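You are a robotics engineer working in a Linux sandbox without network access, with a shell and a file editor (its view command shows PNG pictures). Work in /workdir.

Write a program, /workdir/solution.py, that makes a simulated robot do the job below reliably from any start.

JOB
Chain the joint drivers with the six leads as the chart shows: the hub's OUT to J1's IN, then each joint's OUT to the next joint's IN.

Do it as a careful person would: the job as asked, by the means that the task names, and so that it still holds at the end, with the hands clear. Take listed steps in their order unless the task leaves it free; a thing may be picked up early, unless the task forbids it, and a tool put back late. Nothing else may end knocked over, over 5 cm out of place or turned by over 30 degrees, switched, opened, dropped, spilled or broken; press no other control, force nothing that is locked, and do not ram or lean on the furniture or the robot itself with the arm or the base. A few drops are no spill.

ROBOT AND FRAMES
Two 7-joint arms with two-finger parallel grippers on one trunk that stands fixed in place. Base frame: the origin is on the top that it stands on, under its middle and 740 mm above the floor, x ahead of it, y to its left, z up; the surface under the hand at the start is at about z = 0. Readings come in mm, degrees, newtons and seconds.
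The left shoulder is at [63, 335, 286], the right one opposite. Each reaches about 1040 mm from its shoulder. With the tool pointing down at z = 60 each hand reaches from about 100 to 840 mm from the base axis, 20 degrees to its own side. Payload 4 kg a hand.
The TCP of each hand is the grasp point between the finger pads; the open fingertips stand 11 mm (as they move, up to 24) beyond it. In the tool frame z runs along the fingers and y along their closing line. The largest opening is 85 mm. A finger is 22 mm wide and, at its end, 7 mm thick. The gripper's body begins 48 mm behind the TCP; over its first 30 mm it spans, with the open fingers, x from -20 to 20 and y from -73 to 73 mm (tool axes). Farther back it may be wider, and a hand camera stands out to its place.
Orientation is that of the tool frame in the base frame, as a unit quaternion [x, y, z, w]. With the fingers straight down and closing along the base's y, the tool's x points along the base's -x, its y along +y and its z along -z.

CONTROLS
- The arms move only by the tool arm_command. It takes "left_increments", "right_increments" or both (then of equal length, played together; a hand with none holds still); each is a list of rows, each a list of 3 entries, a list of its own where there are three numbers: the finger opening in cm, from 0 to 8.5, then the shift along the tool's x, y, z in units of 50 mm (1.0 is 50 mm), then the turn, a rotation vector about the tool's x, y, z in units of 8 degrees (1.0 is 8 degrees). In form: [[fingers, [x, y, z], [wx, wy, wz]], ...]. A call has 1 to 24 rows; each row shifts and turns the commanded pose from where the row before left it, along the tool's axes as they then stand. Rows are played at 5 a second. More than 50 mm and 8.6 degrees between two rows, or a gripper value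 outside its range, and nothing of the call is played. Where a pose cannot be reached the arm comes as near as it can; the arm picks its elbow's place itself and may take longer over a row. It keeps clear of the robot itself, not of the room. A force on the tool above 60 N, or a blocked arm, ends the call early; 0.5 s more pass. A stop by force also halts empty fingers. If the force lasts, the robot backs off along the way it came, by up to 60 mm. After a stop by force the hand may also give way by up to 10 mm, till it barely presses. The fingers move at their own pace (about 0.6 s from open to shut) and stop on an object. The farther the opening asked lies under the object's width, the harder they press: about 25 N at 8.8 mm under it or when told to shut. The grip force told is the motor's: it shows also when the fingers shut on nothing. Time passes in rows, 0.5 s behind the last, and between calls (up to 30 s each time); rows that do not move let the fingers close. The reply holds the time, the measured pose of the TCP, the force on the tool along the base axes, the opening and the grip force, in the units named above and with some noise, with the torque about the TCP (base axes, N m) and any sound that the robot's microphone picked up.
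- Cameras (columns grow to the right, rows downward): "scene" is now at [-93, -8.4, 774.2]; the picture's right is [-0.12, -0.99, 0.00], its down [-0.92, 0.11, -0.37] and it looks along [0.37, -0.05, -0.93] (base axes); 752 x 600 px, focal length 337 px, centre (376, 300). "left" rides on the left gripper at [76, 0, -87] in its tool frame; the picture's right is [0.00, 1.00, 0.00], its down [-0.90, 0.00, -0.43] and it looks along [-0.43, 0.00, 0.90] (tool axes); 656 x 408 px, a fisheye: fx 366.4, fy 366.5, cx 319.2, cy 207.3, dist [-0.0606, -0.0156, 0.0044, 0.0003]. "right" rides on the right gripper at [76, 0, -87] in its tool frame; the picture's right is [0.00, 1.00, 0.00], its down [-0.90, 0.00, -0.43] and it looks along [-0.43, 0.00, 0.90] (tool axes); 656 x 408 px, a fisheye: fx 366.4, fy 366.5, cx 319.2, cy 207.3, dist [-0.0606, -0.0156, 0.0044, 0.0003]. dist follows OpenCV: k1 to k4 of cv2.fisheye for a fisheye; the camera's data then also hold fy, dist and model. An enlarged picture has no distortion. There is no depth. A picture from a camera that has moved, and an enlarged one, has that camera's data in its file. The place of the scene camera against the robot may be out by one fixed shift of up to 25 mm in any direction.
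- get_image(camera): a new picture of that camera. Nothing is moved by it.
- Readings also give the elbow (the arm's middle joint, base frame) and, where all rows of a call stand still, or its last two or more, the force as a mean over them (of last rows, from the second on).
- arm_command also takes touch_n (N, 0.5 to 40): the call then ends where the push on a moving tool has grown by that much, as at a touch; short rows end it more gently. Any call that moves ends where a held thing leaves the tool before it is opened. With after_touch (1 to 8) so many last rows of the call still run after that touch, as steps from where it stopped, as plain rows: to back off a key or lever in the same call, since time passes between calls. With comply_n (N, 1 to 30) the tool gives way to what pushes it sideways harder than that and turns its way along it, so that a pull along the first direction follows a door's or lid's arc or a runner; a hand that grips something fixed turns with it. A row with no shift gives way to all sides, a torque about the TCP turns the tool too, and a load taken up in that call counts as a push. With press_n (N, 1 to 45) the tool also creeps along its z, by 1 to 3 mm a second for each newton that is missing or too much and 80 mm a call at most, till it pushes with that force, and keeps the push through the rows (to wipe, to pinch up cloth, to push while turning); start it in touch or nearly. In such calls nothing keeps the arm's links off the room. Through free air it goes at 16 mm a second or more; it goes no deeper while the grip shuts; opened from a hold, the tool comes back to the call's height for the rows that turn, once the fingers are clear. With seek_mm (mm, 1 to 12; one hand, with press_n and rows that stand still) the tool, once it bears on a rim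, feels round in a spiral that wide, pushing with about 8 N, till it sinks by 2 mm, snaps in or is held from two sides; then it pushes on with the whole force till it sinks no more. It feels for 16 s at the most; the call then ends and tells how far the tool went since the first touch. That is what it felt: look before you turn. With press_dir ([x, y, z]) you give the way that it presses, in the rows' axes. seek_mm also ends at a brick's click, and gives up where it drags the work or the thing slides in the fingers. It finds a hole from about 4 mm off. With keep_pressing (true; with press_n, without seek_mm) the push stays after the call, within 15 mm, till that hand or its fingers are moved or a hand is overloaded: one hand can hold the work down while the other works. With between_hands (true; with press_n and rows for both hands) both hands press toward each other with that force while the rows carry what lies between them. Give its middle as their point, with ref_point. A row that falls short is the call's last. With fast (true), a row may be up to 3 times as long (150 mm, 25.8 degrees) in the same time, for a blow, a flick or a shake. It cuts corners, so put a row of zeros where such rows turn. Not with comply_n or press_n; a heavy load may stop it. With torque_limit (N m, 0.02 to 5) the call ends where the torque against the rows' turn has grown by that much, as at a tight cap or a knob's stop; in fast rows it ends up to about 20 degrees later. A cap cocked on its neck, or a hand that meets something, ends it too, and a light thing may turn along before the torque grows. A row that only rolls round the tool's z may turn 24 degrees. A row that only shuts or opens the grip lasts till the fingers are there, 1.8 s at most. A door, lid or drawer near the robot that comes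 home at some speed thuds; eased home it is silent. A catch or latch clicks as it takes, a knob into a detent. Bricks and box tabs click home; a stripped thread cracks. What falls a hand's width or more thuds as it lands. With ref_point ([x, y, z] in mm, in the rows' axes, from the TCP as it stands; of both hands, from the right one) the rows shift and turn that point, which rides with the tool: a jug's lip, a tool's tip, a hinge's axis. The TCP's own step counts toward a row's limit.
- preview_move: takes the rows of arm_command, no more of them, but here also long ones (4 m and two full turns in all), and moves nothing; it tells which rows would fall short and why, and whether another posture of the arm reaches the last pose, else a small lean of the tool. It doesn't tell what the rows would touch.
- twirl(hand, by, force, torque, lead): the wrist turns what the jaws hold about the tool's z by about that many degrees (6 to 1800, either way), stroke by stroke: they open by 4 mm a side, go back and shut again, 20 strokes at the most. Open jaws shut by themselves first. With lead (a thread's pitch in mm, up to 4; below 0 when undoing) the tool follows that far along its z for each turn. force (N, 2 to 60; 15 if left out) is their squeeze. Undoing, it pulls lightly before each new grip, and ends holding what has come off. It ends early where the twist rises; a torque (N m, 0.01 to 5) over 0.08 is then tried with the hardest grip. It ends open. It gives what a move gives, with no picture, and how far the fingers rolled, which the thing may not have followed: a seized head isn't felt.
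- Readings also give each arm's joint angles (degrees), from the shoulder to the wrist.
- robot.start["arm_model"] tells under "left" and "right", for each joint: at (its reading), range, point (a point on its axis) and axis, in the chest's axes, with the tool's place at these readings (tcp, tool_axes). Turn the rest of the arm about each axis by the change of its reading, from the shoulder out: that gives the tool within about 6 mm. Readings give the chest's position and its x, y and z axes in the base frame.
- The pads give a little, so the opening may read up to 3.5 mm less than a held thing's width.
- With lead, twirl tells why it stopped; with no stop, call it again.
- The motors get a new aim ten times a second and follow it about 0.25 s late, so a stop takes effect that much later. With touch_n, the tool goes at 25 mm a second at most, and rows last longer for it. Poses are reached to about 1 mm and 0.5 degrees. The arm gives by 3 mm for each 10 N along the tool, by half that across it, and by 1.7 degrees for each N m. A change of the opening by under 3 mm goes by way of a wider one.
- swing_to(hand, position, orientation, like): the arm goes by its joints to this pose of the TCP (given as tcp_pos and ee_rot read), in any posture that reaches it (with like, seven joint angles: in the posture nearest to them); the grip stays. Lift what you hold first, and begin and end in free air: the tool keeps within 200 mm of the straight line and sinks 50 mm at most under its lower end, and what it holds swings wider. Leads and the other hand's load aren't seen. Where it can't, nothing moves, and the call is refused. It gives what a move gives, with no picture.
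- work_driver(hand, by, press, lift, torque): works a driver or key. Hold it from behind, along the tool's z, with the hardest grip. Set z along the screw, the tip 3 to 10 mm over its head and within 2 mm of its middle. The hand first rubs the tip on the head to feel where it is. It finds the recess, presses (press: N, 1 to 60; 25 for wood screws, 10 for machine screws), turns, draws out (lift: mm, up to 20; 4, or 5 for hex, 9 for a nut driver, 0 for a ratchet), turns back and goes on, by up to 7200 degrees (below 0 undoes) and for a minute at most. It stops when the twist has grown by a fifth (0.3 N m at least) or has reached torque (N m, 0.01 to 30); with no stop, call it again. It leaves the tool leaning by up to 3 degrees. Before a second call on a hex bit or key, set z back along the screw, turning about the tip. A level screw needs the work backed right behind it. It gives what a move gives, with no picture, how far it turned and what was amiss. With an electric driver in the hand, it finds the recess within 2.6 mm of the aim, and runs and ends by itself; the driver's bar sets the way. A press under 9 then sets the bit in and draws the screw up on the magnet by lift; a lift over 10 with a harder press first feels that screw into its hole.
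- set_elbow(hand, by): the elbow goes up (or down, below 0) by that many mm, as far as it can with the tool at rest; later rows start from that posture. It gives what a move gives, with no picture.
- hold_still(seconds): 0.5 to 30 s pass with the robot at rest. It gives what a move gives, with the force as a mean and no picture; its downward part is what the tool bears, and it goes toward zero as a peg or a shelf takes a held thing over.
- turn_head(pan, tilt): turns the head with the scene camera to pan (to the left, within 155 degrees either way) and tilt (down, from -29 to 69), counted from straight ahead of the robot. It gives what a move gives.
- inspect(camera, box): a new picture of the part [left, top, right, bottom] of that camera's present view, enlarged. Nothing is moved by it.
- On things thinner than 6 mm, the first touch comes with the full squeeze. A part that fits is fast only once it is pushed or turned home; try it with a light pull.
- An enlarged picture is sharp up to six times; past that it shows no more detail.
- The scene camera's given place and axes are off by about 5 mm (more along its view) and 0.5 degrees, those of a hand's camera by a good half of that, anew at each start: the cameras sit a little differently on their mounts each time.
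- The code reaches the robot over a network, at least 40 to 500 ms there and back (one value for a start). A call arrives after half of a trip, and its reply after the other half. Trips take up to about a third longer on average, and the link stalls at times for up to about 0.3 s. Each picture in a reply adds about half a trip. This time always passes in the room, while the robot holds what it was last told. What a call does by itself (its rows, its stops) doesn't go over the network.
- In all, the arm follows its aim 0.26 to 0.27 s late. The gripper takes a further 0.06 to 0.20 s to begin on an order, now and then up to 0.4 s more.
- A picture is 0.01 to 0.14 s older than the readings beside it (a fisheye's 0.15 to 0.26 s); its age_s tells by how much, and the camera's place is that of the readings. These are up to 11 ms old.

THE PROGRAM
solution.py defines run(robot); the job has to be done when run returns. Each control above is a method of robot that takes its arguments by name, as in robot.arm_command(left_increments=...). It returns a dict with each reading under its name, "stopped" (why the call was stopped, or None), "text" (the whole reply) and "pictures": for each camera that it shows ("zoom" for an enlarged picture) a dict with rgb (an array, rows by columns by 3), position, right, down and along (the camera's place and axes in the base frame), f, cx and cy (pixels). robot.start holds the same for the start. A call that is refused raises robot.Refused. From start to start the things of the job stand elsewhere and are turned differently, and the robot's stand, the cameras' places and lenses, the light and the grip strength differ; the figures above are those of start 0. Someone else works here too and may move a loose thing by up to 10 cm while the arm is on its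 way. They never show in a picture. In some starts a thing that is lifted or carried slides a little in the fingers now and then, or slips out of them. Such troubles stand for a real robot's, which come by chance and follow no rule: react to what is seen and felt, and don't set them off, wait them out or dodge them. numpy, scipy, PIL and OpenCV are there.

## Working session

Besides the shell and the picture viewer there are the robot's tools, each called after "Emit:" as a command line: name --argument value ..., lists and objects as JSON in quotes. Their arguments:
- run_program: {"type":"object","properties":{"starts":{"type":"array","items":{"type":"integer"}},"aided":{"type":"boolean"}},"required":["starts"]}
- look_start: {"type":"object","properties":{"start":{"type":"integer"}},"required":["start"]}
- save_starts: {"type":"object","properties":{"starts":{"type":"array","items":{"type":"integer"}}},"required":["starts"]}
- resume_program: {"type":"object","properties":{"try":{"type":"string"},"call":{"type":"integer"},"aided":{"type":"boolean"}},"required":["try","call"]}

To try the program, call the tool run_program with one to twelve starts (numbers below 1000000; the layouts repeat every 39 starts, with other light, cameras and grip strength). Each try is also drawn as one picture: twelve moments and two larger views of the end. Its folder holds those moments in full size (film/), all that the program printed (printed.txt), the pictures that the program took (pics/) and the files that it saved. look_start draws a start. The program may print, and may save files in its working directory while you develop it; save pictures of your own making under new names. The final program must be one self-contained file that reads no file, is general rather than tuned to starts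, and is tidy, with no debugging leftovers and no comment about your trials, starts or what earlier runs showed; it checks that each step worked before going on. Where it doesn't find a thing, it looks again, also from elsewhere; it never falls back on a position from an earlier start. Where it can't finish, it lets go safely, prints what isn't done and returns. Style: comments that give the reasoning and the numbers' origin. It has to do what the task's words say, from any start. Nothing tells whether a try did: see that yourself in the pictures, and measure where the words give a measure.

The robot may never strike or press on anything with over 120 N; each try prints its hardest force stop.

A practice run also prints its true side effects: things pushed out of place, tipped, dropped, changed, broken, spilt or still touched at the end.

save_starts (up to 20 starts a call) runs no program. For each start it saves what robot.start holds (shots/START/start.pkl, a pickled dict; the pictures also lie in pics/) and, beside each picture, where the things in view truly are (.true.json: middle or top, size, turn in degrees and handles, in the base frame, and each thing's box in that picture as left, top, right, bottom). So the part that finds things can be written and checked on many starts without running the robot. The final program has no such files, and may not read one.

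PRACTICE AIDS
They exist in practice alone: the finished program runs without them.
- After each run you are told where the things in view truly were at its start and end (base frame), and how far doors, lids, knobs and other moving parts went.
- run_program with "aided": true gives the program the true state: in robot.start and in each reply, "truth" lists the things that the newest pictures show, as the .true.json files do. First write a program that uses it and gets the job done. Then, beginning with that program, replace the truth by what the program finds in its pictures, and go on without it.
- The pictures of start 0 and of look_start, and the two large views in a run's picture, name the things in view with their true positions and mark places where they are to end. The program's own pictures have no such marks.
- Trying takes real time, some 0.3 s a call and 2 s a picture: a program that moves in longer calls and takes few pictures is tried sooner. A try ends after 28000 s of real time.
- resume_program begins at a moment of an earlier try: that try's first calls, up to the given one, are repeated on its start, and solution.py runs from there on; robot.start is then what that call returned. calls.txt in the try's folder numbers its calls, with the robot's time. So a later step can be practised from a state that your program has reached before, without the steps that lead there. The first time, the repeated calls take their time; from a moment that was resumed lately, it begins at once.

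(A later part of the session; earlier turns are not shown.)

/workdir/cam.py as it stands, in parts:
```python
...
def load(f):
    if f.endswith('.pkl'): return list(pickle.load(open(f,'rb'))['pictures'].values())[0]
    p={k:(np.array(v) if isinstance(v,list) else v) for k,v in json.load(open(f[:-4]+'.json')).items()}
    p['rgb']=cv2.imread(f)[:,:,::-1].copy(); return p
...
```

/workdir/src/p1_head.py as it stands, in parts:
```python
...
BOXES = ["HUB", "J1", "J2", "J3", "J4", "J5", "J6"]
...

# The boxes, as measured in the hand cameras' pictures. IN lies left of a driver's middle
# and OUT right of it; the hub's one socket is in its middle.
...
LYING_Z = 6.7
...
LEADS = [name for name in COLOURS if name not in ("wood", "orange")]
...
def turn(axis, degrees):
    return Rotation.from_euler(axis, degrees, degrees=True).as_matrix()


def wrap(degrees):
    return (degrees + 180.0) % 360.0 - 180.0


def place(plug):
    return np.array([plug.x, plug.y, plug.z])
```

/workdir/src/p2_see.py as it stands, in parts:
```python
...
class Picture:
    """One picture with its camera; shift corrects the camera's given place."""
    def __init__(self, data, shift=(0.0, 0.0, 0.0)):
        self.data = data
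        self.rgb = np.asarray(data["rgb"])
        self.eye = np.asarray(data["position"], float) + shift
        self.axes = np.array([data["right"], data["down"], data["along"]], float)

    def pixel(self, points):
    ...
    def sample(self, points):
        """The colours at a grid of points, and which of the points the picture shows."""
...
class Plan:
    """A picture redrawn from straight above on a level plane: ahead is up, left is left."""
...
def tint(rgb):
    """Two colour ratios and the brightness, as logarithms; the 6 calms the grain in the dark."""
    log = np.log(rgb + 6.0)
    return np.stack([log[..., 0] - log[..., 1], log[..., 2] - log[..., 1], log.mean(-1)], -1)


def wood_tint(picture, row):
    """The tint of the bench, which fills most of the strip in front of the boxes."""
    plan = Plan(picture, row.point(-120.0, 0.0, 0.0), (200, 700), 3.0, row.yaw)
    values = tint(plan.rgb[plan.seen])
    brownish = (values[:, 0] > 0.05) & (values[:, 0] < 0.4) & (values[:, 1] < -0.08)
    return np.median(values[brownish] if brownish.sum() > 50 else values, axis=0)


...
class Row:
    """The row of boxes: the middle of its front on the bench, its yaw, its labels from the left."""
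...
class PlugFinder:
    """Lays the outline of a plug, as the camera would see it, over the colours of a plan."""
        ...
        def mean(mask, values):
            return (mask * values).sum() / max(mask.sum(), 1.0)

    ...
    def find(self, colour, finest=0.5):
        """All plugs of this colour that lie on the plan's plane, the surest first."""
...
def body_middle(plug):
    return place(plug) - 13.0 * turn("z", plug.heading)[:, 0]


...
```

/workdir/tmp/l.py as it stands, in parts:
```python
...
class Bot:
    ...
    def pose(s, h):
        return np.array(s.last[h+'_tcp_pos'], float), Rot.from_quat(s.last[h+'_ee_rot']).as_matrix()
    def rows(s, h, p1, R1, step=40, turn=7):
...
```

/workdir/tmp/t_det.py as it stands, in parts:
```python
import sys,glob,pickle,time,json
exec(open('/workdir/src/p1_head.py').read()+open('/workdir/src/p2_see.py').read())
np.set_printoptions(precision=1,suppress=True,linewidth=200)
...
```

Emit:
run_program --starts '[0,1,8,9,13,18,25,27,31,33,35,36]' --aided true

```text
start 0: the program ran to its end; ended at 76 s after 36 calls; force stops 0; side effects: none; picture: runs/010_start0/film.png
truly, at the start (base frame, mm): red lead middle [40.0, 149.0, 6.0]; red plug middle [115.0, 219.0, 7.0], turned -66.0 degrees; red plug middle [147.0, 184.0, 7.0], turned -61.0 degrees; white lead middle [47.0, 111.0, 3.0]; white plug middle [157.0, 106.0, 7.0], turned -106.0 degrees; white plug middle [138.0, 59.0, 7.0], turned -99.0 degrees; blue lead middle [95.0, -31.0, 3.0]; blue plug middle [199.0, -1.0, 7.0], turned -88.0 degrees; blue plug middle [201.0, -53.0, 7.0], turned -88.0 degrees; yellow lead middle [74.0, -109.0, 3.0]; yellow plug middle [181.0, -95.0, 7.0], turned -97.0 degrees; yellow plug middle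 [175.0, -147.0, 7.0], turned -97.0 degrees; green lead middle [122.0, -219.0, 3.0]; green plug middle [228.0, -199.0, 7.0], turned -94.0 degrees; green plug middle [225.0, -251.0, 7.0], turned -94.0 degrees; purple lead middle [123.0, -362.0, 3.0]
truly, at the end (base frame, mm): red lead middle [40.0, 149.0, 6.0]; red plug middle [115.0, 219.0, 7.0], turned -66.0 degrees; red plug middle [147.0, 184.0, 7.0], turned -61.0 degrees; white lead middle [47.0, 111.0, 3.0]; white plug middle [157.0, 106.0, 7.0], turned -106.0 degrees; white plug middle [138.0, 59.0, 7.0], turned -99.0 degrees; blue lead middle [95.0, -31.0, 3.0]; blue plug middle [199.0, -1.0, 7.0], turned -88.0 degrees; blue plug middle [201.0, -53.0, 7.0], turned -88.0 degrees; yellow lead middle [74.0, -109.0, 3.0]; yellow plug middle [181.0, -95.0, 7.0], turned -97.0 degrees; yellow plug middle [175.0, -147.0, 7.0], turned -97.0 degrees; green lead middle [122.0, -219.0, 3.0]; green plug middle [228.0, -199.0, 7.0], turned -94.0 degrees; green plug middle [225.0, -251.0, 7.0], turned -94.0 degrees; purple lead middle [123.0, -362.0, 3.0]
[289.5 -56.6   0. ] 7.019890574041705e-15 HUBJ2J1J4J3J6J5

start 1: the program ran to its end; ended at 52 s after 36 calls; force stops 0; side effects: none; picture: runs/010_start1/film.png
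truly, at the start (base frame, mm): red lead middle [69.0, 183.0, 3.0]; red plug middle [166.0, 230.0, 7.0], turned -78.0 degrees; red plug middle [177.0, 179.0, 7.0], turned -78.0 degrees; white lead middle [21.0, 41.0, 3.0]; white plug middle [106.0, 108.0, 7.0], turned -66.0 degrees; white plug middle [127.0, 60.0, 7.0], turned -66.0 degrees; blue lead middle [105.0, -26.0, 4.0]; blue plug middle [187.0, 38.0, 7.0], turned -71.0 degrees; blue plug middle [217.0, -8.0, 7.0], turned -69.0 degrees; yellow lead middle [89.0, -57.0, 4.0]; yellow plug middle [199.0, -53.0, 7.0], turned -98.0 degrees; yellow plug middle [186.0, -104.0, 7.0], turned -103.0 degrees; green lead middle [-29.0, -141.0, 3.0]; green plug middle [76.0, -113.0, 7.0], turned -89.0 degrees; green plug middle [76.0, -165.0, 7.0], turned -89.0 degrees; purple lead middle [113.0, -314.0, 3.0]
truly, at the end (base frame, mm): red lead middle [69.0, 183.0, 3.0]; red plug middle [166.0, 230.0, 7.0], turned -78.0 degrees; red plug middle [177.0, 179.0, 7.0], turned -78.0 degrees; white lead middle [21.0, 41.0, 3.0]; white plug middle [106.0, 108.0, 7.0], turned -66.0 degrees; white plug middle [127.0, 60.0, 7.0], turned -66.0 degrees; blue lead middle [105.0, -26.0, 4.0]; blue plug middle [187.0, 38.0, 7.0], turned -71.0 degrees; blue plug middle [217.0, -8.0, 7.0], turned -69.0 degrees; yellow lead middle [89.0, -57.0, 4.0]; yellow plug middle [199.0, -53.0, 7.0], turned -98.0 degrees; yellow plug middle [186.0, -104.0, 7.0], turned -103.0 degrees; green lead middle [-29.0, -141.0, 3.0]; green plug middle [76.0, -113.0, 7.0], turned -89.0 degrees; green plug middle [76.0, -165.0, 7.0], turned -89.0 degrees; purple lead middle [113.0, -314.0, 3.0]
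[286.8 -61.4   0. ] 0.11721706132961923 HUBJ2J1J4J3J6J5

start 8: the program ran to its end; ended at 56 s after 36 calls; force stops 0; side effects: none; picture: runs/010_start8/film.png
truly, at the start (base frame, mm): red lead middle [65.0, 200.0, 3.0]; red plug middle [156.0, 259.0, 7.0], turned -71.0 degrees; red plug middle [173.0, 210.0, 7.0], turned -71.0 degrees; white lead middle [-47.0, 115.0, 3.0]; white plug middle [54.0, 154.0, 7.0], turned -83.0 degrees; white plug middle [60.0, 102.0, 7.0], turned -83.0 degrees; blue lead middle [-10.0, 25.0, 3.0]; blue plug middle [92.0, 61.0, 7.0], turned -84.0 degrees; blue plug middle [97.0, 9.0, 7.0], turned -84.0 degrees; yellow lead middle [31.0, -91.0, 3.0]; yellow plug middle [108.0, -29.0, 7.0], turned -73.0 degrees; yellow plug middle [147.0, -74.0, 7.0], turned -72.0 degrees; green lead middle [25.0, -139.0, 5.0]; green plug middle [133.0, -152.0, 7.0], turned -108.0 degrees; green plug middle [118.0, -189.0, 7.0], turned -107.0 degrees; purple lead middle [52.0, -330.0, 3.0]
truly, at the end (base frame, mm): red lead middle [65.0, 200.0, 3.0]; red plug middle [156.0, 259.0, 7.0], turned -71.0 degrees; red plug middle [173.0, 210.0, 7.0], turned -71.0 degrees; white lead middle [-47.0, 115.0, 3.0]; white plug middle [54.0, 154.0, 7.0], turned -83.0 degrees; white plug middle [60.0, 102.0, 7.0], turned -83.0 degrees; blue lead middle [-10.0, 25.0, 3.0]; blue plug middle [92.0, 61.0, 7.0], turned -84.0 degrees; blue plug middle [97.0, 9.0, 7.0], turned -84.0 degrees; yellow lead middle [31.0, -91.0, 3.0]; yellow plug middle [108.0, -29.0, 7.0], turned -73.0 degrees; yellow plug middle [147.0, -74.0, 7.0], turned -72.0 degrees; green lead middle [25.0, -139.0, 5.0]; green plug middle [133.0, -152.0, 7.0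], turned -108.0 degrees; green plug middle [118.0, -189.0, 7.0], turned -107.0 degrees; purple lead middle [52.0, -330.0, 3.0]
[245.5  -7.9   0. ] 0.2319654512981991 HUBJ2J1J4J3J6J5

start 9: the program ran to its end; ended at 51 s after 36 calls; force stops 0; side effects: none; picture: runs/010_start9/film.png
truly, at the start (base frame, mm): red lead middle [-85.0, 176.0, 3.0]; red plug middle [22.0, 195.0, 7.0], turned -93.0 degrees; red plug middle [19.0, 143.0, 7.0], turned -94.0 degrees; white lead middle [31.0, 133.0, 3.0]; white plug middle [135.0, 165.0, 7.0], turned -87.0 degrees; white plug middle [138.0, 113.0, 7.0], turned -87.0 degrees; blue lead middle [47.0, 28.0, 4.0]; blue plug middle [146.0, 74.0, 7.0], turned -79.0 degrees; blue plug middle [156.0, 23.0, 7.0], turned -82.0 degrees; yellow lead middle [30.0, -38.0, 4.0]; yellow plug middle [135.0, -14.0, 7.0], turned -93.0 degrees; yellow plug middle [135.0, -66.0, 7.0], turned -90.0 degrees; green lead middle [42.0, -149.0, 3.0]; green plug middle [151.0, -145.0, 7.0], turned -102.0 degrees; green plug middle [139.0, -196.0, 7.0], turned -102.0 degrees; purple lead middle [59.0, -317.0, 3.0]
truly, at the end (base frame, mm): red lead middle [-85.0, 176.0, 3.0]; red plug middle [22.0, 195.0, 7.0], turned -93.0 degrees; red plug middle [19.0, 143.0, 7.0], turned -94.0 degrees; white lead middle [31.0, 133.0, 3.0]; white plug middle [135.0, 165.0, 7.0], turned -87.0 degrees; white plug middle [138.0, 113.0, 7.0], turned -87.0 degrees; blue lead middle [47.0, 28.0, 4.0]; blue plug middle [146.0, 74.0, 7.0], turned -79.0 degrees; blue plug middle [156.0, 23.0, 7.0], turned -82.0 degrees; yellow lead middle [30.0, -38.0, 4.0]; yellow plug middle [135.0, -14.0, 7.0], turned -93.0 degrees; yellow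 plug middle [135.0, -66.0, 7.0], turned -90.0 degrees; green lead middle [42.0, -149.0, 3.0]; green plug middle [151.0, -145.0, 7.0], turned -102.0 degrees; green plug middle [139.0, -196.0, 7.0], turned -102.0 degrees; purple lead middle [59.0, -317.0, 3.0]
[245.1  -6.5   0. ] -0.14003013955785937 HUBJ2J1J4J3J6J5

start 13: the program ran to its end; ended at 57 s after 36 calls; force stops 0; side effects: none; picture: runs/010_start13/film.png
truly, at the start (base frame, mm): red lead middle [32.0, 277.0, 3.0]; red plug middle [140.0, 268.0, 7.0], turned -109.0 degrees; red plug middle [123.0, 219.0, 7.0], turned -109.0 degrees; white lead middle [42.0, 127.0, 3.0]; white plug middle [141.0, 173.0, 7.0], turned -79.0 degrees; white plug middle [150.0, 121.0, 7.0], turned -79.0 degrees; blue lead middle [-20.0, 43.0, 3.0]; blue plug middle [87.0, 63.0, 7.0], turned -93.0 degrees; blue plug middle [84.0, 11.0, 7.0], turned -93.0 degrees; yellow lead middle [52.0, -35.0, 3.0]; yellow plug middle [154.0, 9.0, 7.0], turned -85.0 degrees; yellow plug middle [158.0, -43.0, 7.0], turned -85.0 degrees; green lead middle [60.0, -193.0, 3.0]; green plug middle [142.0, -122.0, 7.0], turned -63.0 degrees; green plug middle [165.0, -169.0, 7.0], turned -64.0 degrees; purple lead middle [17.0, -255.0, 4.0]
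truly, at the end (base frame, mm): red lead middle [32.0, 277.0, 3.0]; red plug middle [140.0, 268.0, 7.0], turned -109.0 degrees; red plug middle [123.0, 219.0, 7.0], turned -109.0 degrees; white lead middle [42.0, 127.0, 3.0]; white plug middle [141.0, 173.0, 7.0], turned -79.0 degrees; white plug middle [150.0, 121.0, 7.0], turned -79.0 degrees; blue lead middle [-20.0, 43.0, 3.0]; blue plug middle [87.0, 63.0, 7.0], turned -93.0 degrees; blue plug middle [84.0, 11.0, 7.0], turned -93.0 degrees; yellow lead middle [52.0, -35.0, 3.0]; yellow plug middle [154.0, 9.0, 7.0], turned -85.0 degrees; yellow plug middle [158.0, -43.0, 7.0], turned -85.0 degrees; green lead middle [60.0, -193.0, 3.0]; green plug middle [142.0, -122.0, 7.0], turned -63.0 degrees; green plug middle [165.0, -169.0, 7.0], turned -64.0 degrees; purple lead middle [17.0, -255.0, 4.0]
[237.4 -19.3   0. ] 0.3913270816121032 HUBJ2J1J4J3J6J5

start 18: the program ran to its end; ended at 64 s after 36 calls; force stops 0; side effects: none; picture: runs/010_start18/film.png
truly, at the start (base frame, mm): red lead middle [78.0, 271.0, 3.0]; red plug middle [186.0, 259.0, 7.0], turned -110.0 degrees; red plug middle [168.0, 210.0, 7.0], turned -110.0 degrees; white lead middle [26.0, 127.0, 3.0]; white plug middle [134.0, 122.0, 7.0], turned -107.0 degrees; white plug middle [119.0, 72.0, 7.0], turned -107.0 degrees; blue lead middle [117.0, -20.0, 3.0]; blue plug middle [223.0, 4.0, 7.0], turned -91.0 degrees; blue plug middle [221.0, -48.0, 7.0], turned -94.0 degrees; yellow lead middle [36.0, -80.0, 3.0]; yellow plug middle [138.0, -108.0, 7.0], turned -115.0 degrees; yellow plug middle [129.0, -126.0, 7.0], turned -111.0 degrees; green lead middle [107.0, -144.0, 4.0]; green plug middle [214.0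, -146.0, 7.0], turned -105.0 degrees; green plug middle [200.0, -196.0, 7.0], turned -105.0 degrees; purple lead middle [105.0, -225.0, 3.0]
truly, at the end (base frame, mm): red lead middle [78.0, 271.0, 3.0]; red plug middle [186.0, 259.0, 7.0], turned -110.0 degrees; red plug middle [168.0, 210.0, 7.0], turned -110.0 degrees; white lead middle [26.0, 127.0, 3.0]; white plug middle [134.0, 122.0, 7.0], turned -107.0 degrees; white plug middle [119.0, 72.0, 7.0], turned -107.0 degrees; blue lead middle [117.0, -20.0, 3.0]; blue plug middle [223.0, 4.0, 7.0], turned -91.0 degrees; blue plug middle [221.0, -48.0, 7.0], turned -94.0 degrees; yellow lead middle [36.0, -80.0, 3.0]; yellow plug middle [138.0, -108.0, 7.0], turned -115.0 degrees; yellow plug middle [129.0, -126.0, 7.0], turned -111.0 degrees; green lead middle [107.0, -144.0, 4.0]; green plug middle [214.0, -146.0, 7.0], turned -105.0 degrees; green plug middle [200.0, -196.0, 7.0], turned -105.0 degrees; purple lead middle [105.0, -225.0, 3.0]
[273.5 -64.6   0. ] -6.946324610750659e-15 HUBJ2J1J4J3J6J5

start 25: the program ran to its end; ended at 60 s after 36 calls; force stops 0; side effects: none; picture: runs/010_start25/film.png
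truly, at the start (base frame, mm): red lead middle [56.0, 256.0, 3.0]; red plug middle [160.0, 228.0, 7.0], turned -119.0 degrees; red plug middle [135.0, 182.0, 7.0], turned -119.0 degrees; white lead middle [113.0, 121.0, 3.0]; white plug middle [222.0, 125.0, 7.0], turned -102.0 degrees; white plug middle [211.0, 74.0, 7.0], turned -102.0 degrees; blue lead middle [85.0, -28.0, 3.0]; blue plug middle [189.0, 2.0, 7.0], turned -88.0 degrees; blue plug middle [191.0, -50.0, 7.0], turned -88.0 degrees; yellow lead middle [117.0, -107.0, 3.0]; yellow plug middle [222.0, -82.0, 7.0], turned -90.0 degrees; yellow plug middle [222.0, -134.0, 7.0], turned -90.0 degrees; green lead middle [113.0, -229.0, 3.0]; green plug middle [212.0, -186.0, 7.0], turned -81.0 degrees; green plug middle [220.0, -238.0, 7.0], turned -81.0 degrees; purple lead middle [78.0, -365.0, 3.0]
truly, at the end (base frame, mm): red lead middle [56.0, 256.0, 3.0]; red plug middle [160.0, 228.0, 7.0], turned -119.0 degrees; red plug middle [135.0, 182.0, 7.0], turned -119.0 degrees; white lead middle [113.0, 121.0, 3.0]; white plug middle [222.0, 125.0, 7.0], turned -102.0 degrees; white plug middle [211.0, 74.0, 7.0], turned -102.0 degrees; blue lead middle [85.0, -28.0, 3.0]; blue plug middle [189.0, 2.0, 7.0], turned -88.0 degrees; blue plug middle [191.0, -50.0, 7.0], turned -88.0 degrees; yellow lead middle [117.0, -107.0, 3.0]; yellow plug middle [222.0, -82.0, 7.0], turned -90.0 degrees; yellow plug middle [222.0, -134.0, 7.0], turned -90.0 degrees; green lead middle [113.0, -229.0, 3.0]; green plug middle [212.0, -186.0, 7.0], turned -81.0 degrees; green plug middle [220.0, -238.0, 7.0], turned -81.0 degrees; purple lead middle [78.0, -365.0, 3.0]
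[293.5 -49.8   0. ] 0.42059767781087004 HUBJ2J1J4J3J6J5

start 27: the program ran to its end; ended at 69 s after 36 calls; force stops 0; side effects: none; picture: runs/010_start27/film.png
truly, at the start (base frame, mm): red lead middle [19.0, 95.0, 5.0]; red plug middle [98.0, 172.0, 7.0], turned -62.0 degrees; red plug middle [129.0, 113.0, 7.0], turned -66.0 degrees; white lead middle [23.0, 56.0, 5.0]; white plug middle [135.0, 48.0, 7.0], turned -107.0 degrees; white plug middle [111.0, 0.0, 7.0], turned -106.0 degrees; blue lead middle [121.0, 56.0, 3.0]; blue plug middle [224.0, 23.0, 7.0], turned -121.0 degrees; blue plug middle [197.0, -21.0, 7.0], turned -121.0 degrees; yellow lead middle [119.0, -154.0, 3.0]; yellow plug middle [217.0, -107.0, 7.0], turned -79.0 degrees; yellow plug middle [228.0, -158.0, 7.0], turned -79.0 degrees; green lead middle [104.0, -255.0, 3.0]; green plug middle [202.0, -210.0, 7.0], turned -80.0 degrees; green plug middle [212.0, -261.0, 7.0], turned -80.0 degrees; purple lead middle [121.0, -416.0, 3.0]
truly, at the end (base frame, mm): red lead middle [19.0, 95.0, 5.0]; red plug middle [98.0, 172.0, 7.0], turned -62.0 degrees; red plug middle [129.0, 113.0, 7.0], turned -66.0 degrees; white lead middle [23.0, 56.0, 5.0]; white plug middle [135.0, 48.0, 7.0], turned -107.0 degrees; white plug middle [111.0, 0.0, 7.0], turned -106.0 degrees; blue lead middle [121.0, 56.0, 3.0]; blue plug middle [224.0, 23.0, 7.0], turned -121.0 degrees; blue plug middle [197.0, -21.0, 7.0], turned -121.0 degrees; yellow lead middle [119.0, -154.0, 3.0]; yellow plug middle [217.0, -107.0, 7.0], turned -79.0 degrees; yellow plug middle [228.0, -158.0, 7.0], turned -79.0 degrees; green lead middle [104.0, -255.0, 3.0]; green plug middle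 [202.0, -210.0, 7.0], turned -80.0 degrees; green plug middle [212.0, -261.0, 7.0], turned -80.0 degrees; purple lead middle [121.0, -416.0, 3.0]
[ 266.6 -105.3    0. ] -0.46981956006396663 HUBJ2J1J4J3J6J5

start 31: the program ran to its end; ended at 55 s after 36 calls; force stops 0; side effects: none; picture: runs/010_start31/film.png
truly, at the start (base frame, mm): red lead middle [92.0, 151.0, 4.0]; red plug middle [184.0, 204.0, 7.0], turned -75.0 degrees; red plug middle [197.0, 174.0, 7.0], turned -64.0 degrees; white lead middle [100.0, 121.0, 5.0]; white plug middle [209.0, 104.0, 7.0], turned -112.0 degrees; white plug middle [186.0, 61.0, 7.0], turned -110.0 degrees; blue lead middle [97.0, -28.0, 3.0]; blue plug middle [198.0, 12.0, 7.0], turned -82.0 degrees; blue plug middle [205.0, -40.0, 7.0], turned -83.0 degrees; yellow lead middle [94.0, -61.0, 6.0]; yellow plug middle [209.0, -98.0, 7.0], turned -116.0 degrees; yellow plug middle [140.0, -157.0, 7.0], turned -134.0 degrees; green lead middle [33.0, -251.0, 6.0]; green plug middle [123.0, -203.0, 8.0], turned 127.0 degrees; green plug middle [132.0, -232.0, 7.0], turned 92.0 degrees; purple lead middle [107.0, -211.0, 3.0]
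truly, at the end (base frame, mm): red lead middle [92.0, 151.0, 4.0]; red plug middle [184.0, 204.0, 7.0], turned -75.0 degrees; red plug middle [197.0, 174.0, 7.0], turned -64.0 degrees; white lead middle [100.0, 121.0, 5.0]; white plug middle [209.0, 104.0, 7.0], turned -112.0 degrees; white plug middle [186.0, 61.0, 7.0], turned -110.0 degrees; blue lead middle [97.0, -28.0, 3.0]; blue plug middle [198.0, 12.0, 7.0], turned -82.0 degrees; blue plug middle [205.0, -40.0, 7.0], turned -83.0 degrees; yellow lead middle [94.0, -61.0, 6.0]; yellow plug middle [209.0, -98.0, 7.0], turned -116.0 degrees; yellow plug middle [140.0, -157.0, 7.0], turned -134.0 degrees; green lead middle [33.0, -251.0, 6.0]; green plug middle [123.0, -203.0, 8.0], turned 127.0 degrees; green plug middle [132.0, -232.0, 7.0], turned 92.0 degrees; purple lead middle [107.0, -211.0, 3.0]
[271.6 -69.8   0. ] 0.4731170706871313 HUBJ2J1J4J3J6J5

start 33: the program ran to its end; ended at 54 s after 36 calls; force stops 0; side effects: none; picture: runs/010_start33/film.png
truly, at the start (base frame, mm): red lead middle [98.0, 172.0, 3.0]; red plug middle [193.0, 225.0, 7.0], turned -75.0 degrees; red plug middle [207.0, 174.0, 7.0], turned -75.0 degrees; white lead middle [7.0, 16.0, 3.0]; white plug middle [109.0, 52.0, 7.0], turned -85.0 degrees; white plug middle [114.0, 1.0, 7.0], turned -85.0 degrees; blue lead middle [107.0, 90.0, 7.0]; blue plug middle [214.0, 94.0, 7.0], turned -103.0 degrees; blue plug middle [203.0, 44.0, 7.0], turned -103.0 degrees; yellow lead middle [102.0, -36.0, 3.0]; yellow plug middle [213.0, -33.0, 7.0], turned -111.0 degrees; yellow plug middle [195.0, -82.0, 7.0], turned -111.0 degrees; green lead middle [19.0, -171.0, 4.0]; green plug middle [128.0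, -168.0, 7.0], turned -102.0 degrees; green plug middle [117.0, -219.0, 7.0], turned -103.0 degrees; purple lead middle [108.0, -203.0, 3.0]
truly, at the end (base frame, mm): red lead middle [98.0, 172.0, 3.0]; red plug middle [193.0, 225.0, 7.0], turned -75.0 degrees; red plug middle [207.0, 174.0, 7.0], turned -75.0 degrees; white lead middle [7.0, 16.0, 3.0]; white plug middle [109.0, 52.0, 7.0], turned -85.0 degrees; white plug middle [114.0, 1.0, 7.0], turned -85.0 degrees; blue lead middle [107.0, 90.0, 7.0]; blue plug middle [214.0, 94.0, 7.0], turned -103.0 degrees; blue plug middle [203.0, 44.0, 7.0], turned -103.0 degrees; yellow lead middle [102.0, -36.0, 3.0]; yellow plug middle [213.0, -33.0, 7.0], turned -111.0 degrees; yellow plug middle [195.0, -82.0, 7.0], turned -111.0 degrees; green lead middle [19.0, -171.0, 4.0]; green plug middle [128.0, -168.0, 7.0], turned -102.0 degrees; green plug middle [117.0, -219.0, 7.0], turned -103.0 degrees; purple lead middle [108.0, -203.0, 3.0]
[268.8 -43.1   0. ] -0.21317058135339764 HUBJ2J1J4J3J6J5

start 35: the program ran to its end; ended at 64 s after 36 calls; force stops 0; side effects: none; picture: runs/010_start35/film.png
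truly, at the start (base frame, mm): red lead middle [27.0, 213.0, 3.0]; red plug middle [135.0, 217.0, 7.0], turned -102.0 degrees; red plug middle [125.0, 166.0, 7.0], turned -102.0 degrees; white lead middle [18.0, 57.0, 3.0]; white plug middle [110.0, 114.0, 7.0], turned -73.0 degrees; white plug middle [126.0, 64.0, 7.0], turned -73.0 degrees; blue lead middle [-15.0, -33.0, 3.0]; blue plug middle [84.0, 11.0, 7.0], turned -80.0 degrees; blue plug middle [94.0, -40.0, 7.0], turned -80.0 degrees; yellow lead middle [73.0, -76.0, 3.0]; yellow plug middle [180.0, -47.0, 7.0], turned -96.0 degrees; yellow plug middle [175.0, -98.0, 7.0], turned -96.0 degrees; green lead middle [37.0, -149.0, 3.0]; green plug middle [145.0, -161.0, 7.0], turned -111.0 degrees; green plug middle [126.0, -210.0, 7.0], turned -111.0 degrees; purple lead middle [66.0, -266.0, 3.0]
truly, at the end (base frame, mm): red lead middle [27.0, 213.0, 3.0]; red plug middle [135.0, 217.0, 7.0], turned -102.0 degrees; red plug middle [125.0, 166.0, 7.0], turned -102.0 degrees; white lead middle [18.0, 57.0, 3.0]; white plug middle [110.0, 114.0, 7.0], turned -73.0 degrees; white plug middle [126.0, 64.0, 7.0], turned -73.0 degrees; blue lead middle [-15.0, -33.0, 3.0]; blue plug middle [84.0, 11.0, 7.0], turned -80.0 degrees; blue plug middle [94.0, -40.0, 7.0], turned -80.0 degrees; yellow lead middle [73.0, -76.0, 3.0]; yellow plug middle [180.0, -47.0, 7.0], turned -96.0 degrees; yellow plug middle [175.0, -98.0, 7.0], turned -96.0 degrees; green lead middle [37.0, -149.0, 3.0]; green plug middle [145.0, -161.0, 7.0], turned -111.0 degrees; green plug middle [126.0, -210.0, 7.0], turned -111.0 degrees; purple lead middle [66.0, -266.0, 3.0]
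[216.6 -79.8   0. ] -0.04764720690666612 HUBJ2J1J4J3J6J5

start 36: the program ran to its end; ended at 67 s after 36 calls; force stops 0; side effects: none; picture: runs/010_start36/film.png
truly, at the start (base frame, mm): red lead middle [66.0, 176.0, 3.0]; red plug middle [170.0, 208.0, 7.0], turned -87.0 degrees; red plug middle [173.0, 156.0, 7.0], turned -87.0 degrees; white lead middle [8.0, -13.0, 4.0]; white plug middle [102.0, 43.0, 7.0], turned -74.0 degrees; white plug middle [116.0, -8.0, 7.0], turned -72.0 degrees; blue lead middle [90.0, -26.0, 3.0]; blue plug middle [184.0, 28.0, 7.0], turned -74.0 degrees; blue plug middle [198.0, -22.0, 7.0], turned -74.0 degrees; yellow lead middle [75.0, -128.0, 3.0]; yellow plug middle [179.0, -97.0, 7.0], turned -87.0 degrees; yellow plug middle [182.0, -149.0, 7.0], turned -88.0 degrees; green lead middle [13.0, -195.0, 3.0]; green plug middle [117.0, -163.0, 7.0], turned -86.0 degrees; green plug middle [120.0, -214.0, 7.0], turned -87.0 degrees; purple lead middle [74.0, -288.0, 3.0]
truly, at the end (base frame, mm): red lead middle [66.0, 176.0, 3.0]; red plug middle [170.0, 208.0, 7.0], turned -87.0 degrees; red plug middle [173.0, 156.0, 7.0], turned -87.0 degrees; white lead middle [8.0, -13.0, 4.0]; white plug middle [102.0, 43.0, 7.0], turned -74.0 degrees; white plug middle [116.0, -8.0, 7.0], turned -72.0 degrees; blue lead middle [90.0, -26.0, 3.0]; blue plug middle [184.0, 28.0, 7.0], turned -74.0 degrees; blue plug middle [198.0, -22.0, 7.0], turned -74.0 degrees; yellow lead middle [75.0, -128.0, 3.0]; yellow plug middle [179.0, -97.0, 7.0], turned -87.0 degrees; yellow plug middle [182.0, -149.0, 7.0], turned -88.0 degrees; green lead middle [13.0, -195.0, 3.0]; green plug middle [117.0,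 -163.0, 7.0], turned -86.0 degrees; green plug middle [120.0, -214.0, 7.0], turned -87.0 degrees; purple lead middle [74.0, -288.0, 3.0]
[280.1 -39.7   0. ] -0.14014430962005117 HUBJ2J1J4J3J6J5
```

```bash
cd /workdir && python3 -c "
import cv2,numpy as np
def L(s,n,sz): return cv2.resize(cv2.imread(f'runs/010_start{s}/{n}.png'),sz,interpolation=cv2.INTER_AREA)
rows=[np.hstack([L(s,'right_r1',(656,408)),L(s,'right_c0',(656,408)),L(s,'right_p0',(656,408))]) for s in (0,8)]
rows.append(np.hstack([L(s,n,(492,492)) for s,n in ((0,'right_c0z'),(8,'left_c0z'),(0,'left_p0z'),(8,'right_p0z'))]))
cv2.imwrite('tmp/a.png',np.vstack(rows))
"
```

```text
(no output)
```

View /workdir/tmp/a.png

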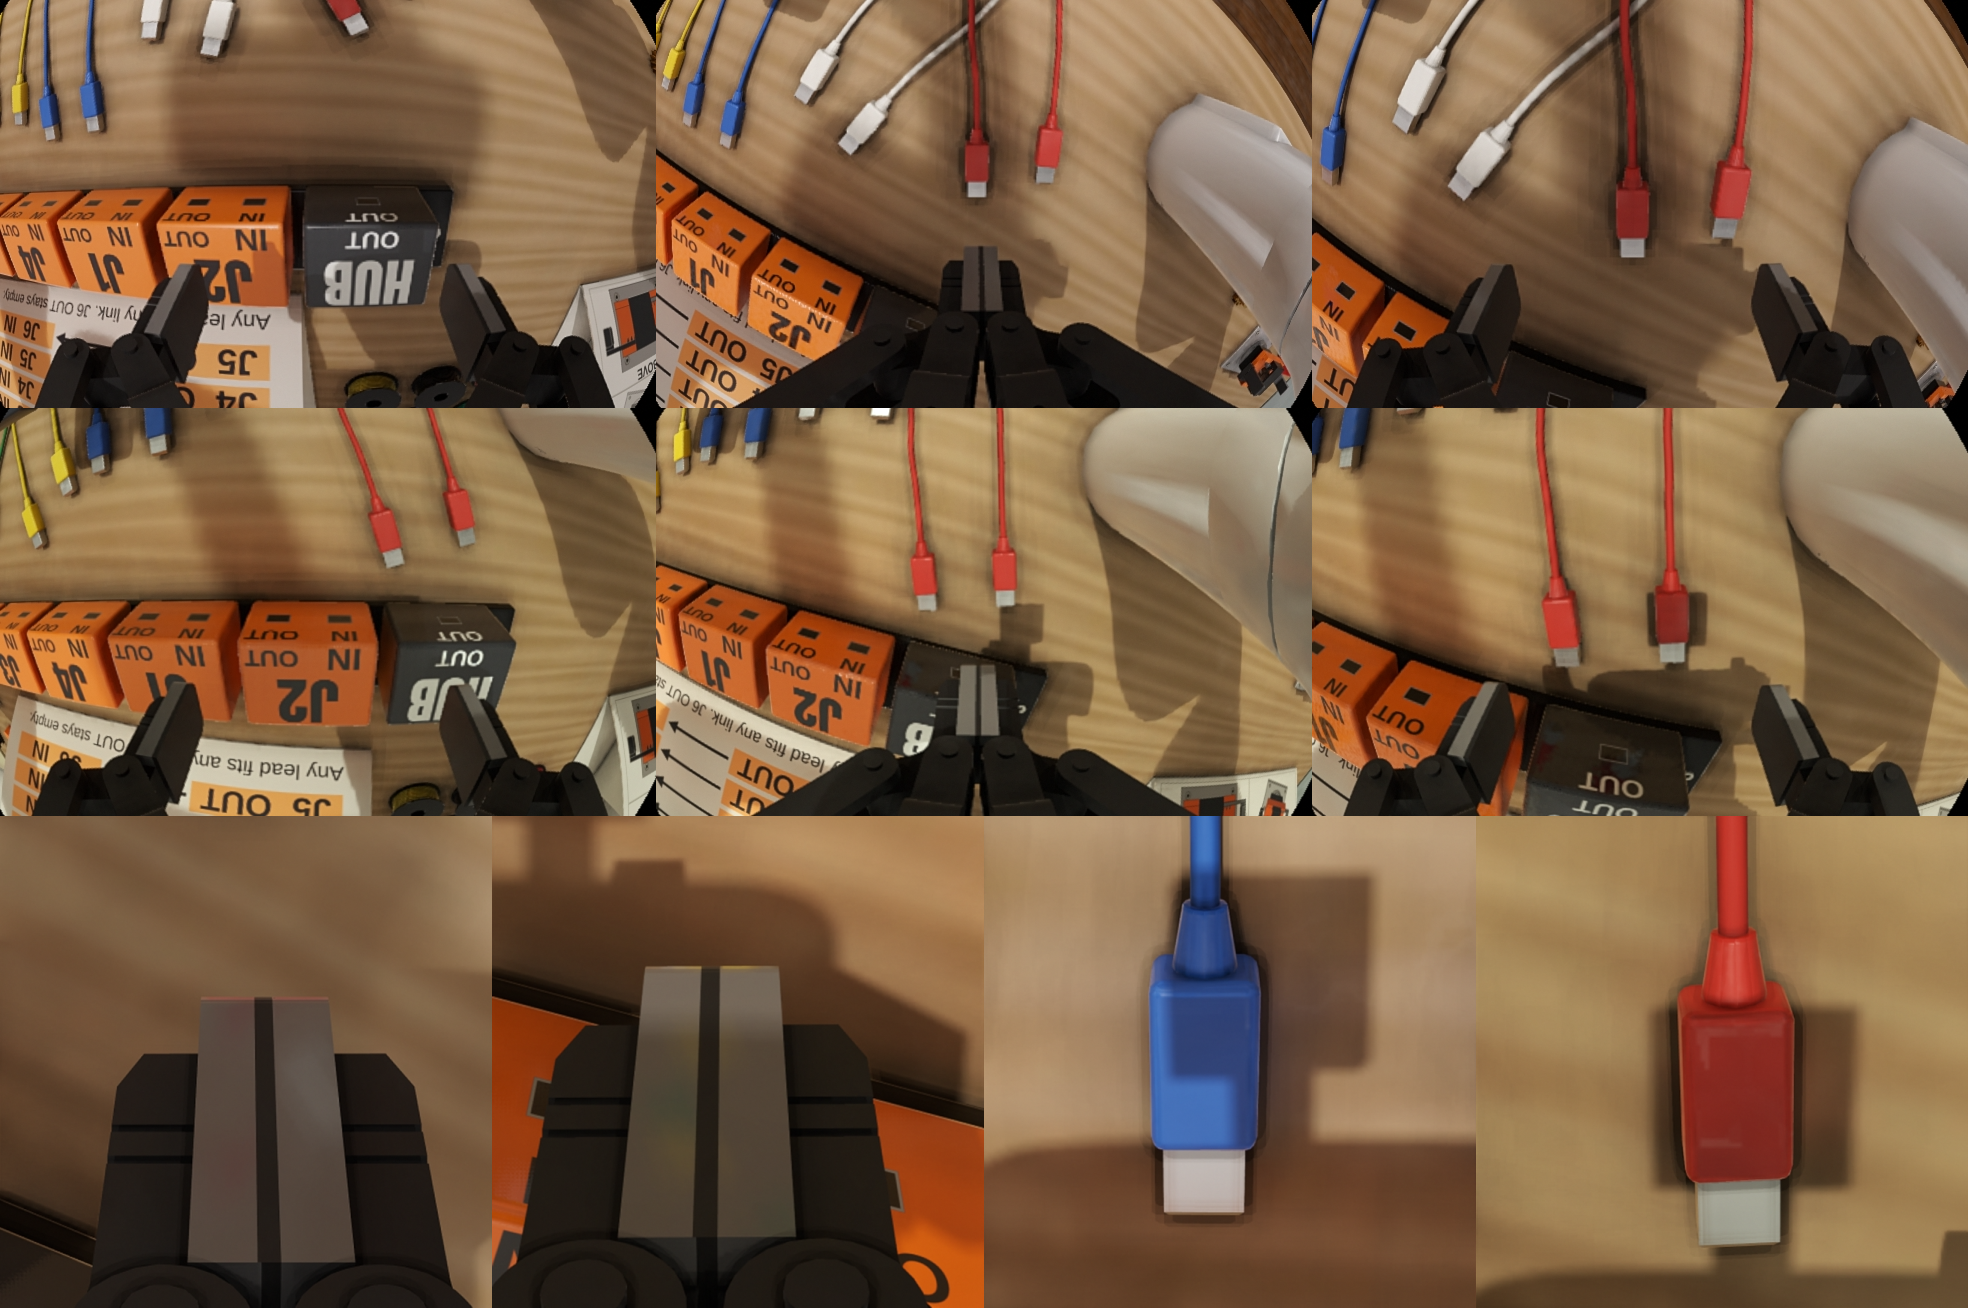

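```bash
cd /workdir && cat > tmp/t_cal.py <<'EOF'
import sys,glob,pickle,time,json
exec(open('/workdir/src/p1_head.py').read()+open('/workdir/src/p2_see.py').read())
np.set_printoptions(precision=1,suppress=True,linewidth=200)
def seam(picture,tcp,axes,TIP=23.5):
    step=0.1
    y,z=np.meshgrid(np.arange(-16,16,step),np.arange(TIP-26,TIP+12,step))
    rgb,_=picture.sample(tcp+np.stack([np.full_like(y,11.0),y,z],-1)@axes.T)
    light=tint(rgb)[...,2]
    offs=np.arange(-55,56)*step
    kernel=np.where(np.abs(offs)<0.95,-1/19,np.where(np.abs(offs)>1.05,1/90,0))
    contrast=cv2.filter2D(light,-1,kernel[None].astype(np.float32))
    c=contrast[:150].mean(0).argmax()
    prof=contrast[:,c]; level=np.median(prof[:150])
    # follow
    r=np.cumsum(np.clip(prof,0,level)-level/2).argmax()
    return y[0,c],z[r,0]-TIP,level
res={}
tiles=[]
for d in sorted(glob.glob('/workdir/runs/010_start*')):
    for h in ('left','right'):
        r=pickle.load(open(f'{d}/{h}_c0z.pkl','rb')); data=r['pictures']['zoom']
        n=pickle.load(open(f'{d}/{h}_c0.pkl','rb'))['pictures'][h]
        # tool frame from the native camera
        A=np.array([n['right'],n['down'],n['along']]); T=np.array([[0,1,0],[-0.9010,0,-0.4337],[-0.4337,0,0.9010]])
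        last=pickle.load(open(f'{d}/{h}_p0_last.pkl','rb')); rp=pickle.load(open(f'{d}/{h}_p0.pkl','rb')); n2=rp['pictures'][h]
        R2=Rotation.from_quat(last[h+'_ee_rot']).as_matrix(); p2=np.array(last[h+'_tcp_pos'])
        T=np.array([n2['right'],n2['down'],n2['along']])@R2; e=(n2['position']-p2)@R2
        R=A.T@T; tcp=n['position']-R@e
        dy,dz,lv=seam(Picture(data),tcp,R)
        seen=np.array([11,dy,23.5+dz]); true=np.array([11,0,23.5]); ray=(true-e)/np.linalg.norm(true-e)
        sh=(true-seen); sh-=ray*(sh@ray)
        res[d,h]=sh
        out=[]
        for use in (0,1):
            p=Picture(n2,R2@sh*use); row=Row((268,-60),0,BOXES); wood=wood_tint(p,row)
            F=PlugFinder(Plan(p,(*p2[:2],LYING_Z),(110,110),0.5,np.degrees(np.arctan2(-R2[1,0],-R2[0,0]))),wood)
            gs=[g for c in LEADS for g in F.find(c,0.25)]
            g=min(gs,key=lambda g:np.linalg.norm(body_middle(g)[:2]-p2[:2]))
            tr=[t for t in rp['truth'] if t['name']==g.colour+' plug']
            ctr=place(g)-12*turn('z',g.heading)[:,0]
            t=min(tr,key=lambda t:np.linalg.norm(ctr-t['centre']))
            out.append(f"{g.colour[0]} {g.score:.2f} {((ctr-t['centre'])@turn('z',g.heading))[:2]} {wrap(g.heading-t['yaw']-90):.1f}")
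        print(d[-2:],h[0],e,f'{dy:.1f} {dz:.1f} {lv:.2f}',*out,sep=' | ')
        if h=='left':
            z=Picture(pickle.load(open(f'{d}/{h}_p0z.pkl','rb'))['pictures']['zoom'],R2@sh); im=z.rgb[:,:,::-1].copy()
            for s in F.PARTS: cv2.polylines(im,[cv2.convexHull(z.pixel(s@turn('z',g.heading).T+place(g)).round().astype(np.int32))],True,(0,0,0))
            tiles.append(im[:,170:-170])
pickle.dump(res,open('/workdir/tmp/shifts.pkl','wb'))
cv2.imwrite('/workdir/tmp/a.png',np.vstack([np.hstack(tiles[:6]),np.hstack(tiles[6:])]))
EOF
python3 tmp/t_cal.py
```

```text
t0 | l | [ 76.3  -1.  -86.9] | 3.4 -3.4 0.71 | b 0.87 [-2.  -3.8] -0.5 | b 0.87 [-3.9 -7. ] -0.5
t0 | r | [ 76.2   1.2 -86.5] | 9.6 -12.8 0.85 | r 0.92 [-1.8  2.1] -0.2 | r 0.93 [-9.4 -7.4] -0.2
t1 | l | [ 76.9  -0.8 -86.9] | 8.1 -8.0 0.64 | y 0.88 [-4.1  0.7] -0.2 | y 0.89 [-8.8 -7.3] -0.2
t1 | r | [ 75.9   0.9 -86.6] | 8.0 -8.2 0.63 | r 0.91 [-4.7 -0. ] -1.0 | r 0.91 [-9.5 -7.7] -0.2
13 | l | [ 77.2  -0.1 -87. ] | -1.3 -3.7 0.74 | y 0.91 [-2.4 -1.6] -0.5 | y 0.92 [-4.8 -0.6] -0.5
13 | r | [ 75.9   1.1 -86.5] | 6.5 -7.7 0.82 | r 0.94 [1.1 0.3] 0.5 | r 0.95 [-2.1 -6.5] 0.5
18 | l | [ 75.9   0.7 -87.4] | 1.6 -0.2 0.77 | b 0.91 [-4.8  1.2] 0.2 | b 0.92 [-4.8 -0.3] 0.2
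18 | r | [ 76.2  -0.9 -86.6] | 4.4 -7.1 0.63 | r 0.90 [-5.2 -3.2] -0.8 | r 0.89 [-8.9 -7.9] -0.8
25 | l | [ 76.6  -1.1 -87.1] | 6.5 -7.7 0.61 | b 0.87 [-5.2 -0.3] 0.2 | b 0.84 [-9.7 -6.8] 0.2
25 | r | [ 77.4   0.9 -86.2] | 2.5 -8.5 0.60 | r 0.89 [1.6 2.6] -0.8 | r 0.89 [-3.1 -0.4] -0.8
27 | l | [ 76.1   1.2 -86.5] | 10.3 -11.2 0.90 | b 0.89 [-0.2  3.4] -0.8 | b 0.85 [-6.8 -6.9] -0.8
27 | r | [ 77.1  -0.9 -86.7] | 5.0 -11.6 0.72 | r 0.91 [-2.1 -2.1] -0.2 | r 0.91 [-9.  -7.1] -0.2
31 | l | [ 76.5   0.8 -87.1] | -0.2 2.6 0.83 | b 0.91 [-6.3 -0.1] 0.5 | b 0.91 [-4.8  0.2] 0.5
31 | r | [ 75.9  -0.5 -86.2] | 7.8 -9.9 0.67 | r 0.89 [-4.4  0.6] 0.5 | r 0.90 [-10.   -7.4] 0.5
33 | l | [ 75.5   0.6 -87. ] | -0.4 -5.3 0.68 | y 0.89 [-0.3 -1. ] 0.2 | y 0.89 [-3.5 -0.5] 0.2
33 | r | [ 77.5  -0.4 -86.5] | 1.3 6.8 0.76 | r 0.92 [-8.1  0.5] -0.2 | r 0.90 [-3.9 -0.7] -0.2
35 | l | [ 76.4   0.8 -86.7] | 8.8 -1.9 0.79 | y 0.50 [-2.5  2.2] 1.5 | y 0.50 [-3.8 -6.6] 1.5
35 | r | [ 75.7  -0.3 -86.5] | 8.0 -11.1 0.73 | r 0.88 [-3.   0.1] -0.5 | r 0.89 [-9.2 -7.9] 0.0
36 | l | [ 76.   -0.6 -86.8] | -9.0 -7.3 0.72 | b 0.89 [-2.2 -3.2] -0.5 | b 0.87 [-6.6  5.8] -0.5
36 | r | [ 77.    0.7 -86.2] | 9.2 -11.3 0.63 | r 0.91 [-2.3  2.3] 0.0 | r 0.92 [-9.2 -7. ] 0.0
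t8 | l | [ 77.   -0.5 -86.8] | 4.6 -2.8 0.67 | y 0.90 [-5.3 -3.3] 0.5 | y 0.89 [-7.2 -7.9] 0.5
t8 | r | [ 75.8   1.3 -86.7] | 2.2 -11.7 0.68 | r 0.93 [2.8 2.4] -0.5 | r 0.92 [-4.4  0.2] -0.5
t9 | l | [ 76.6  -1.3 -87. ] | 4.4 -8.6 0.66 | y 0.90 [-4.5 -2.4] 0.8 | y 0.89 [-9.8 -6.8] 0.8
t9 | r | [ 76.3   1.  -86.3] | 1.8 -5.4 0.74 | w 0.92 [-0.6  1.8] 0.0 | w 0.91 [-4.  -0.2] 0.0
```

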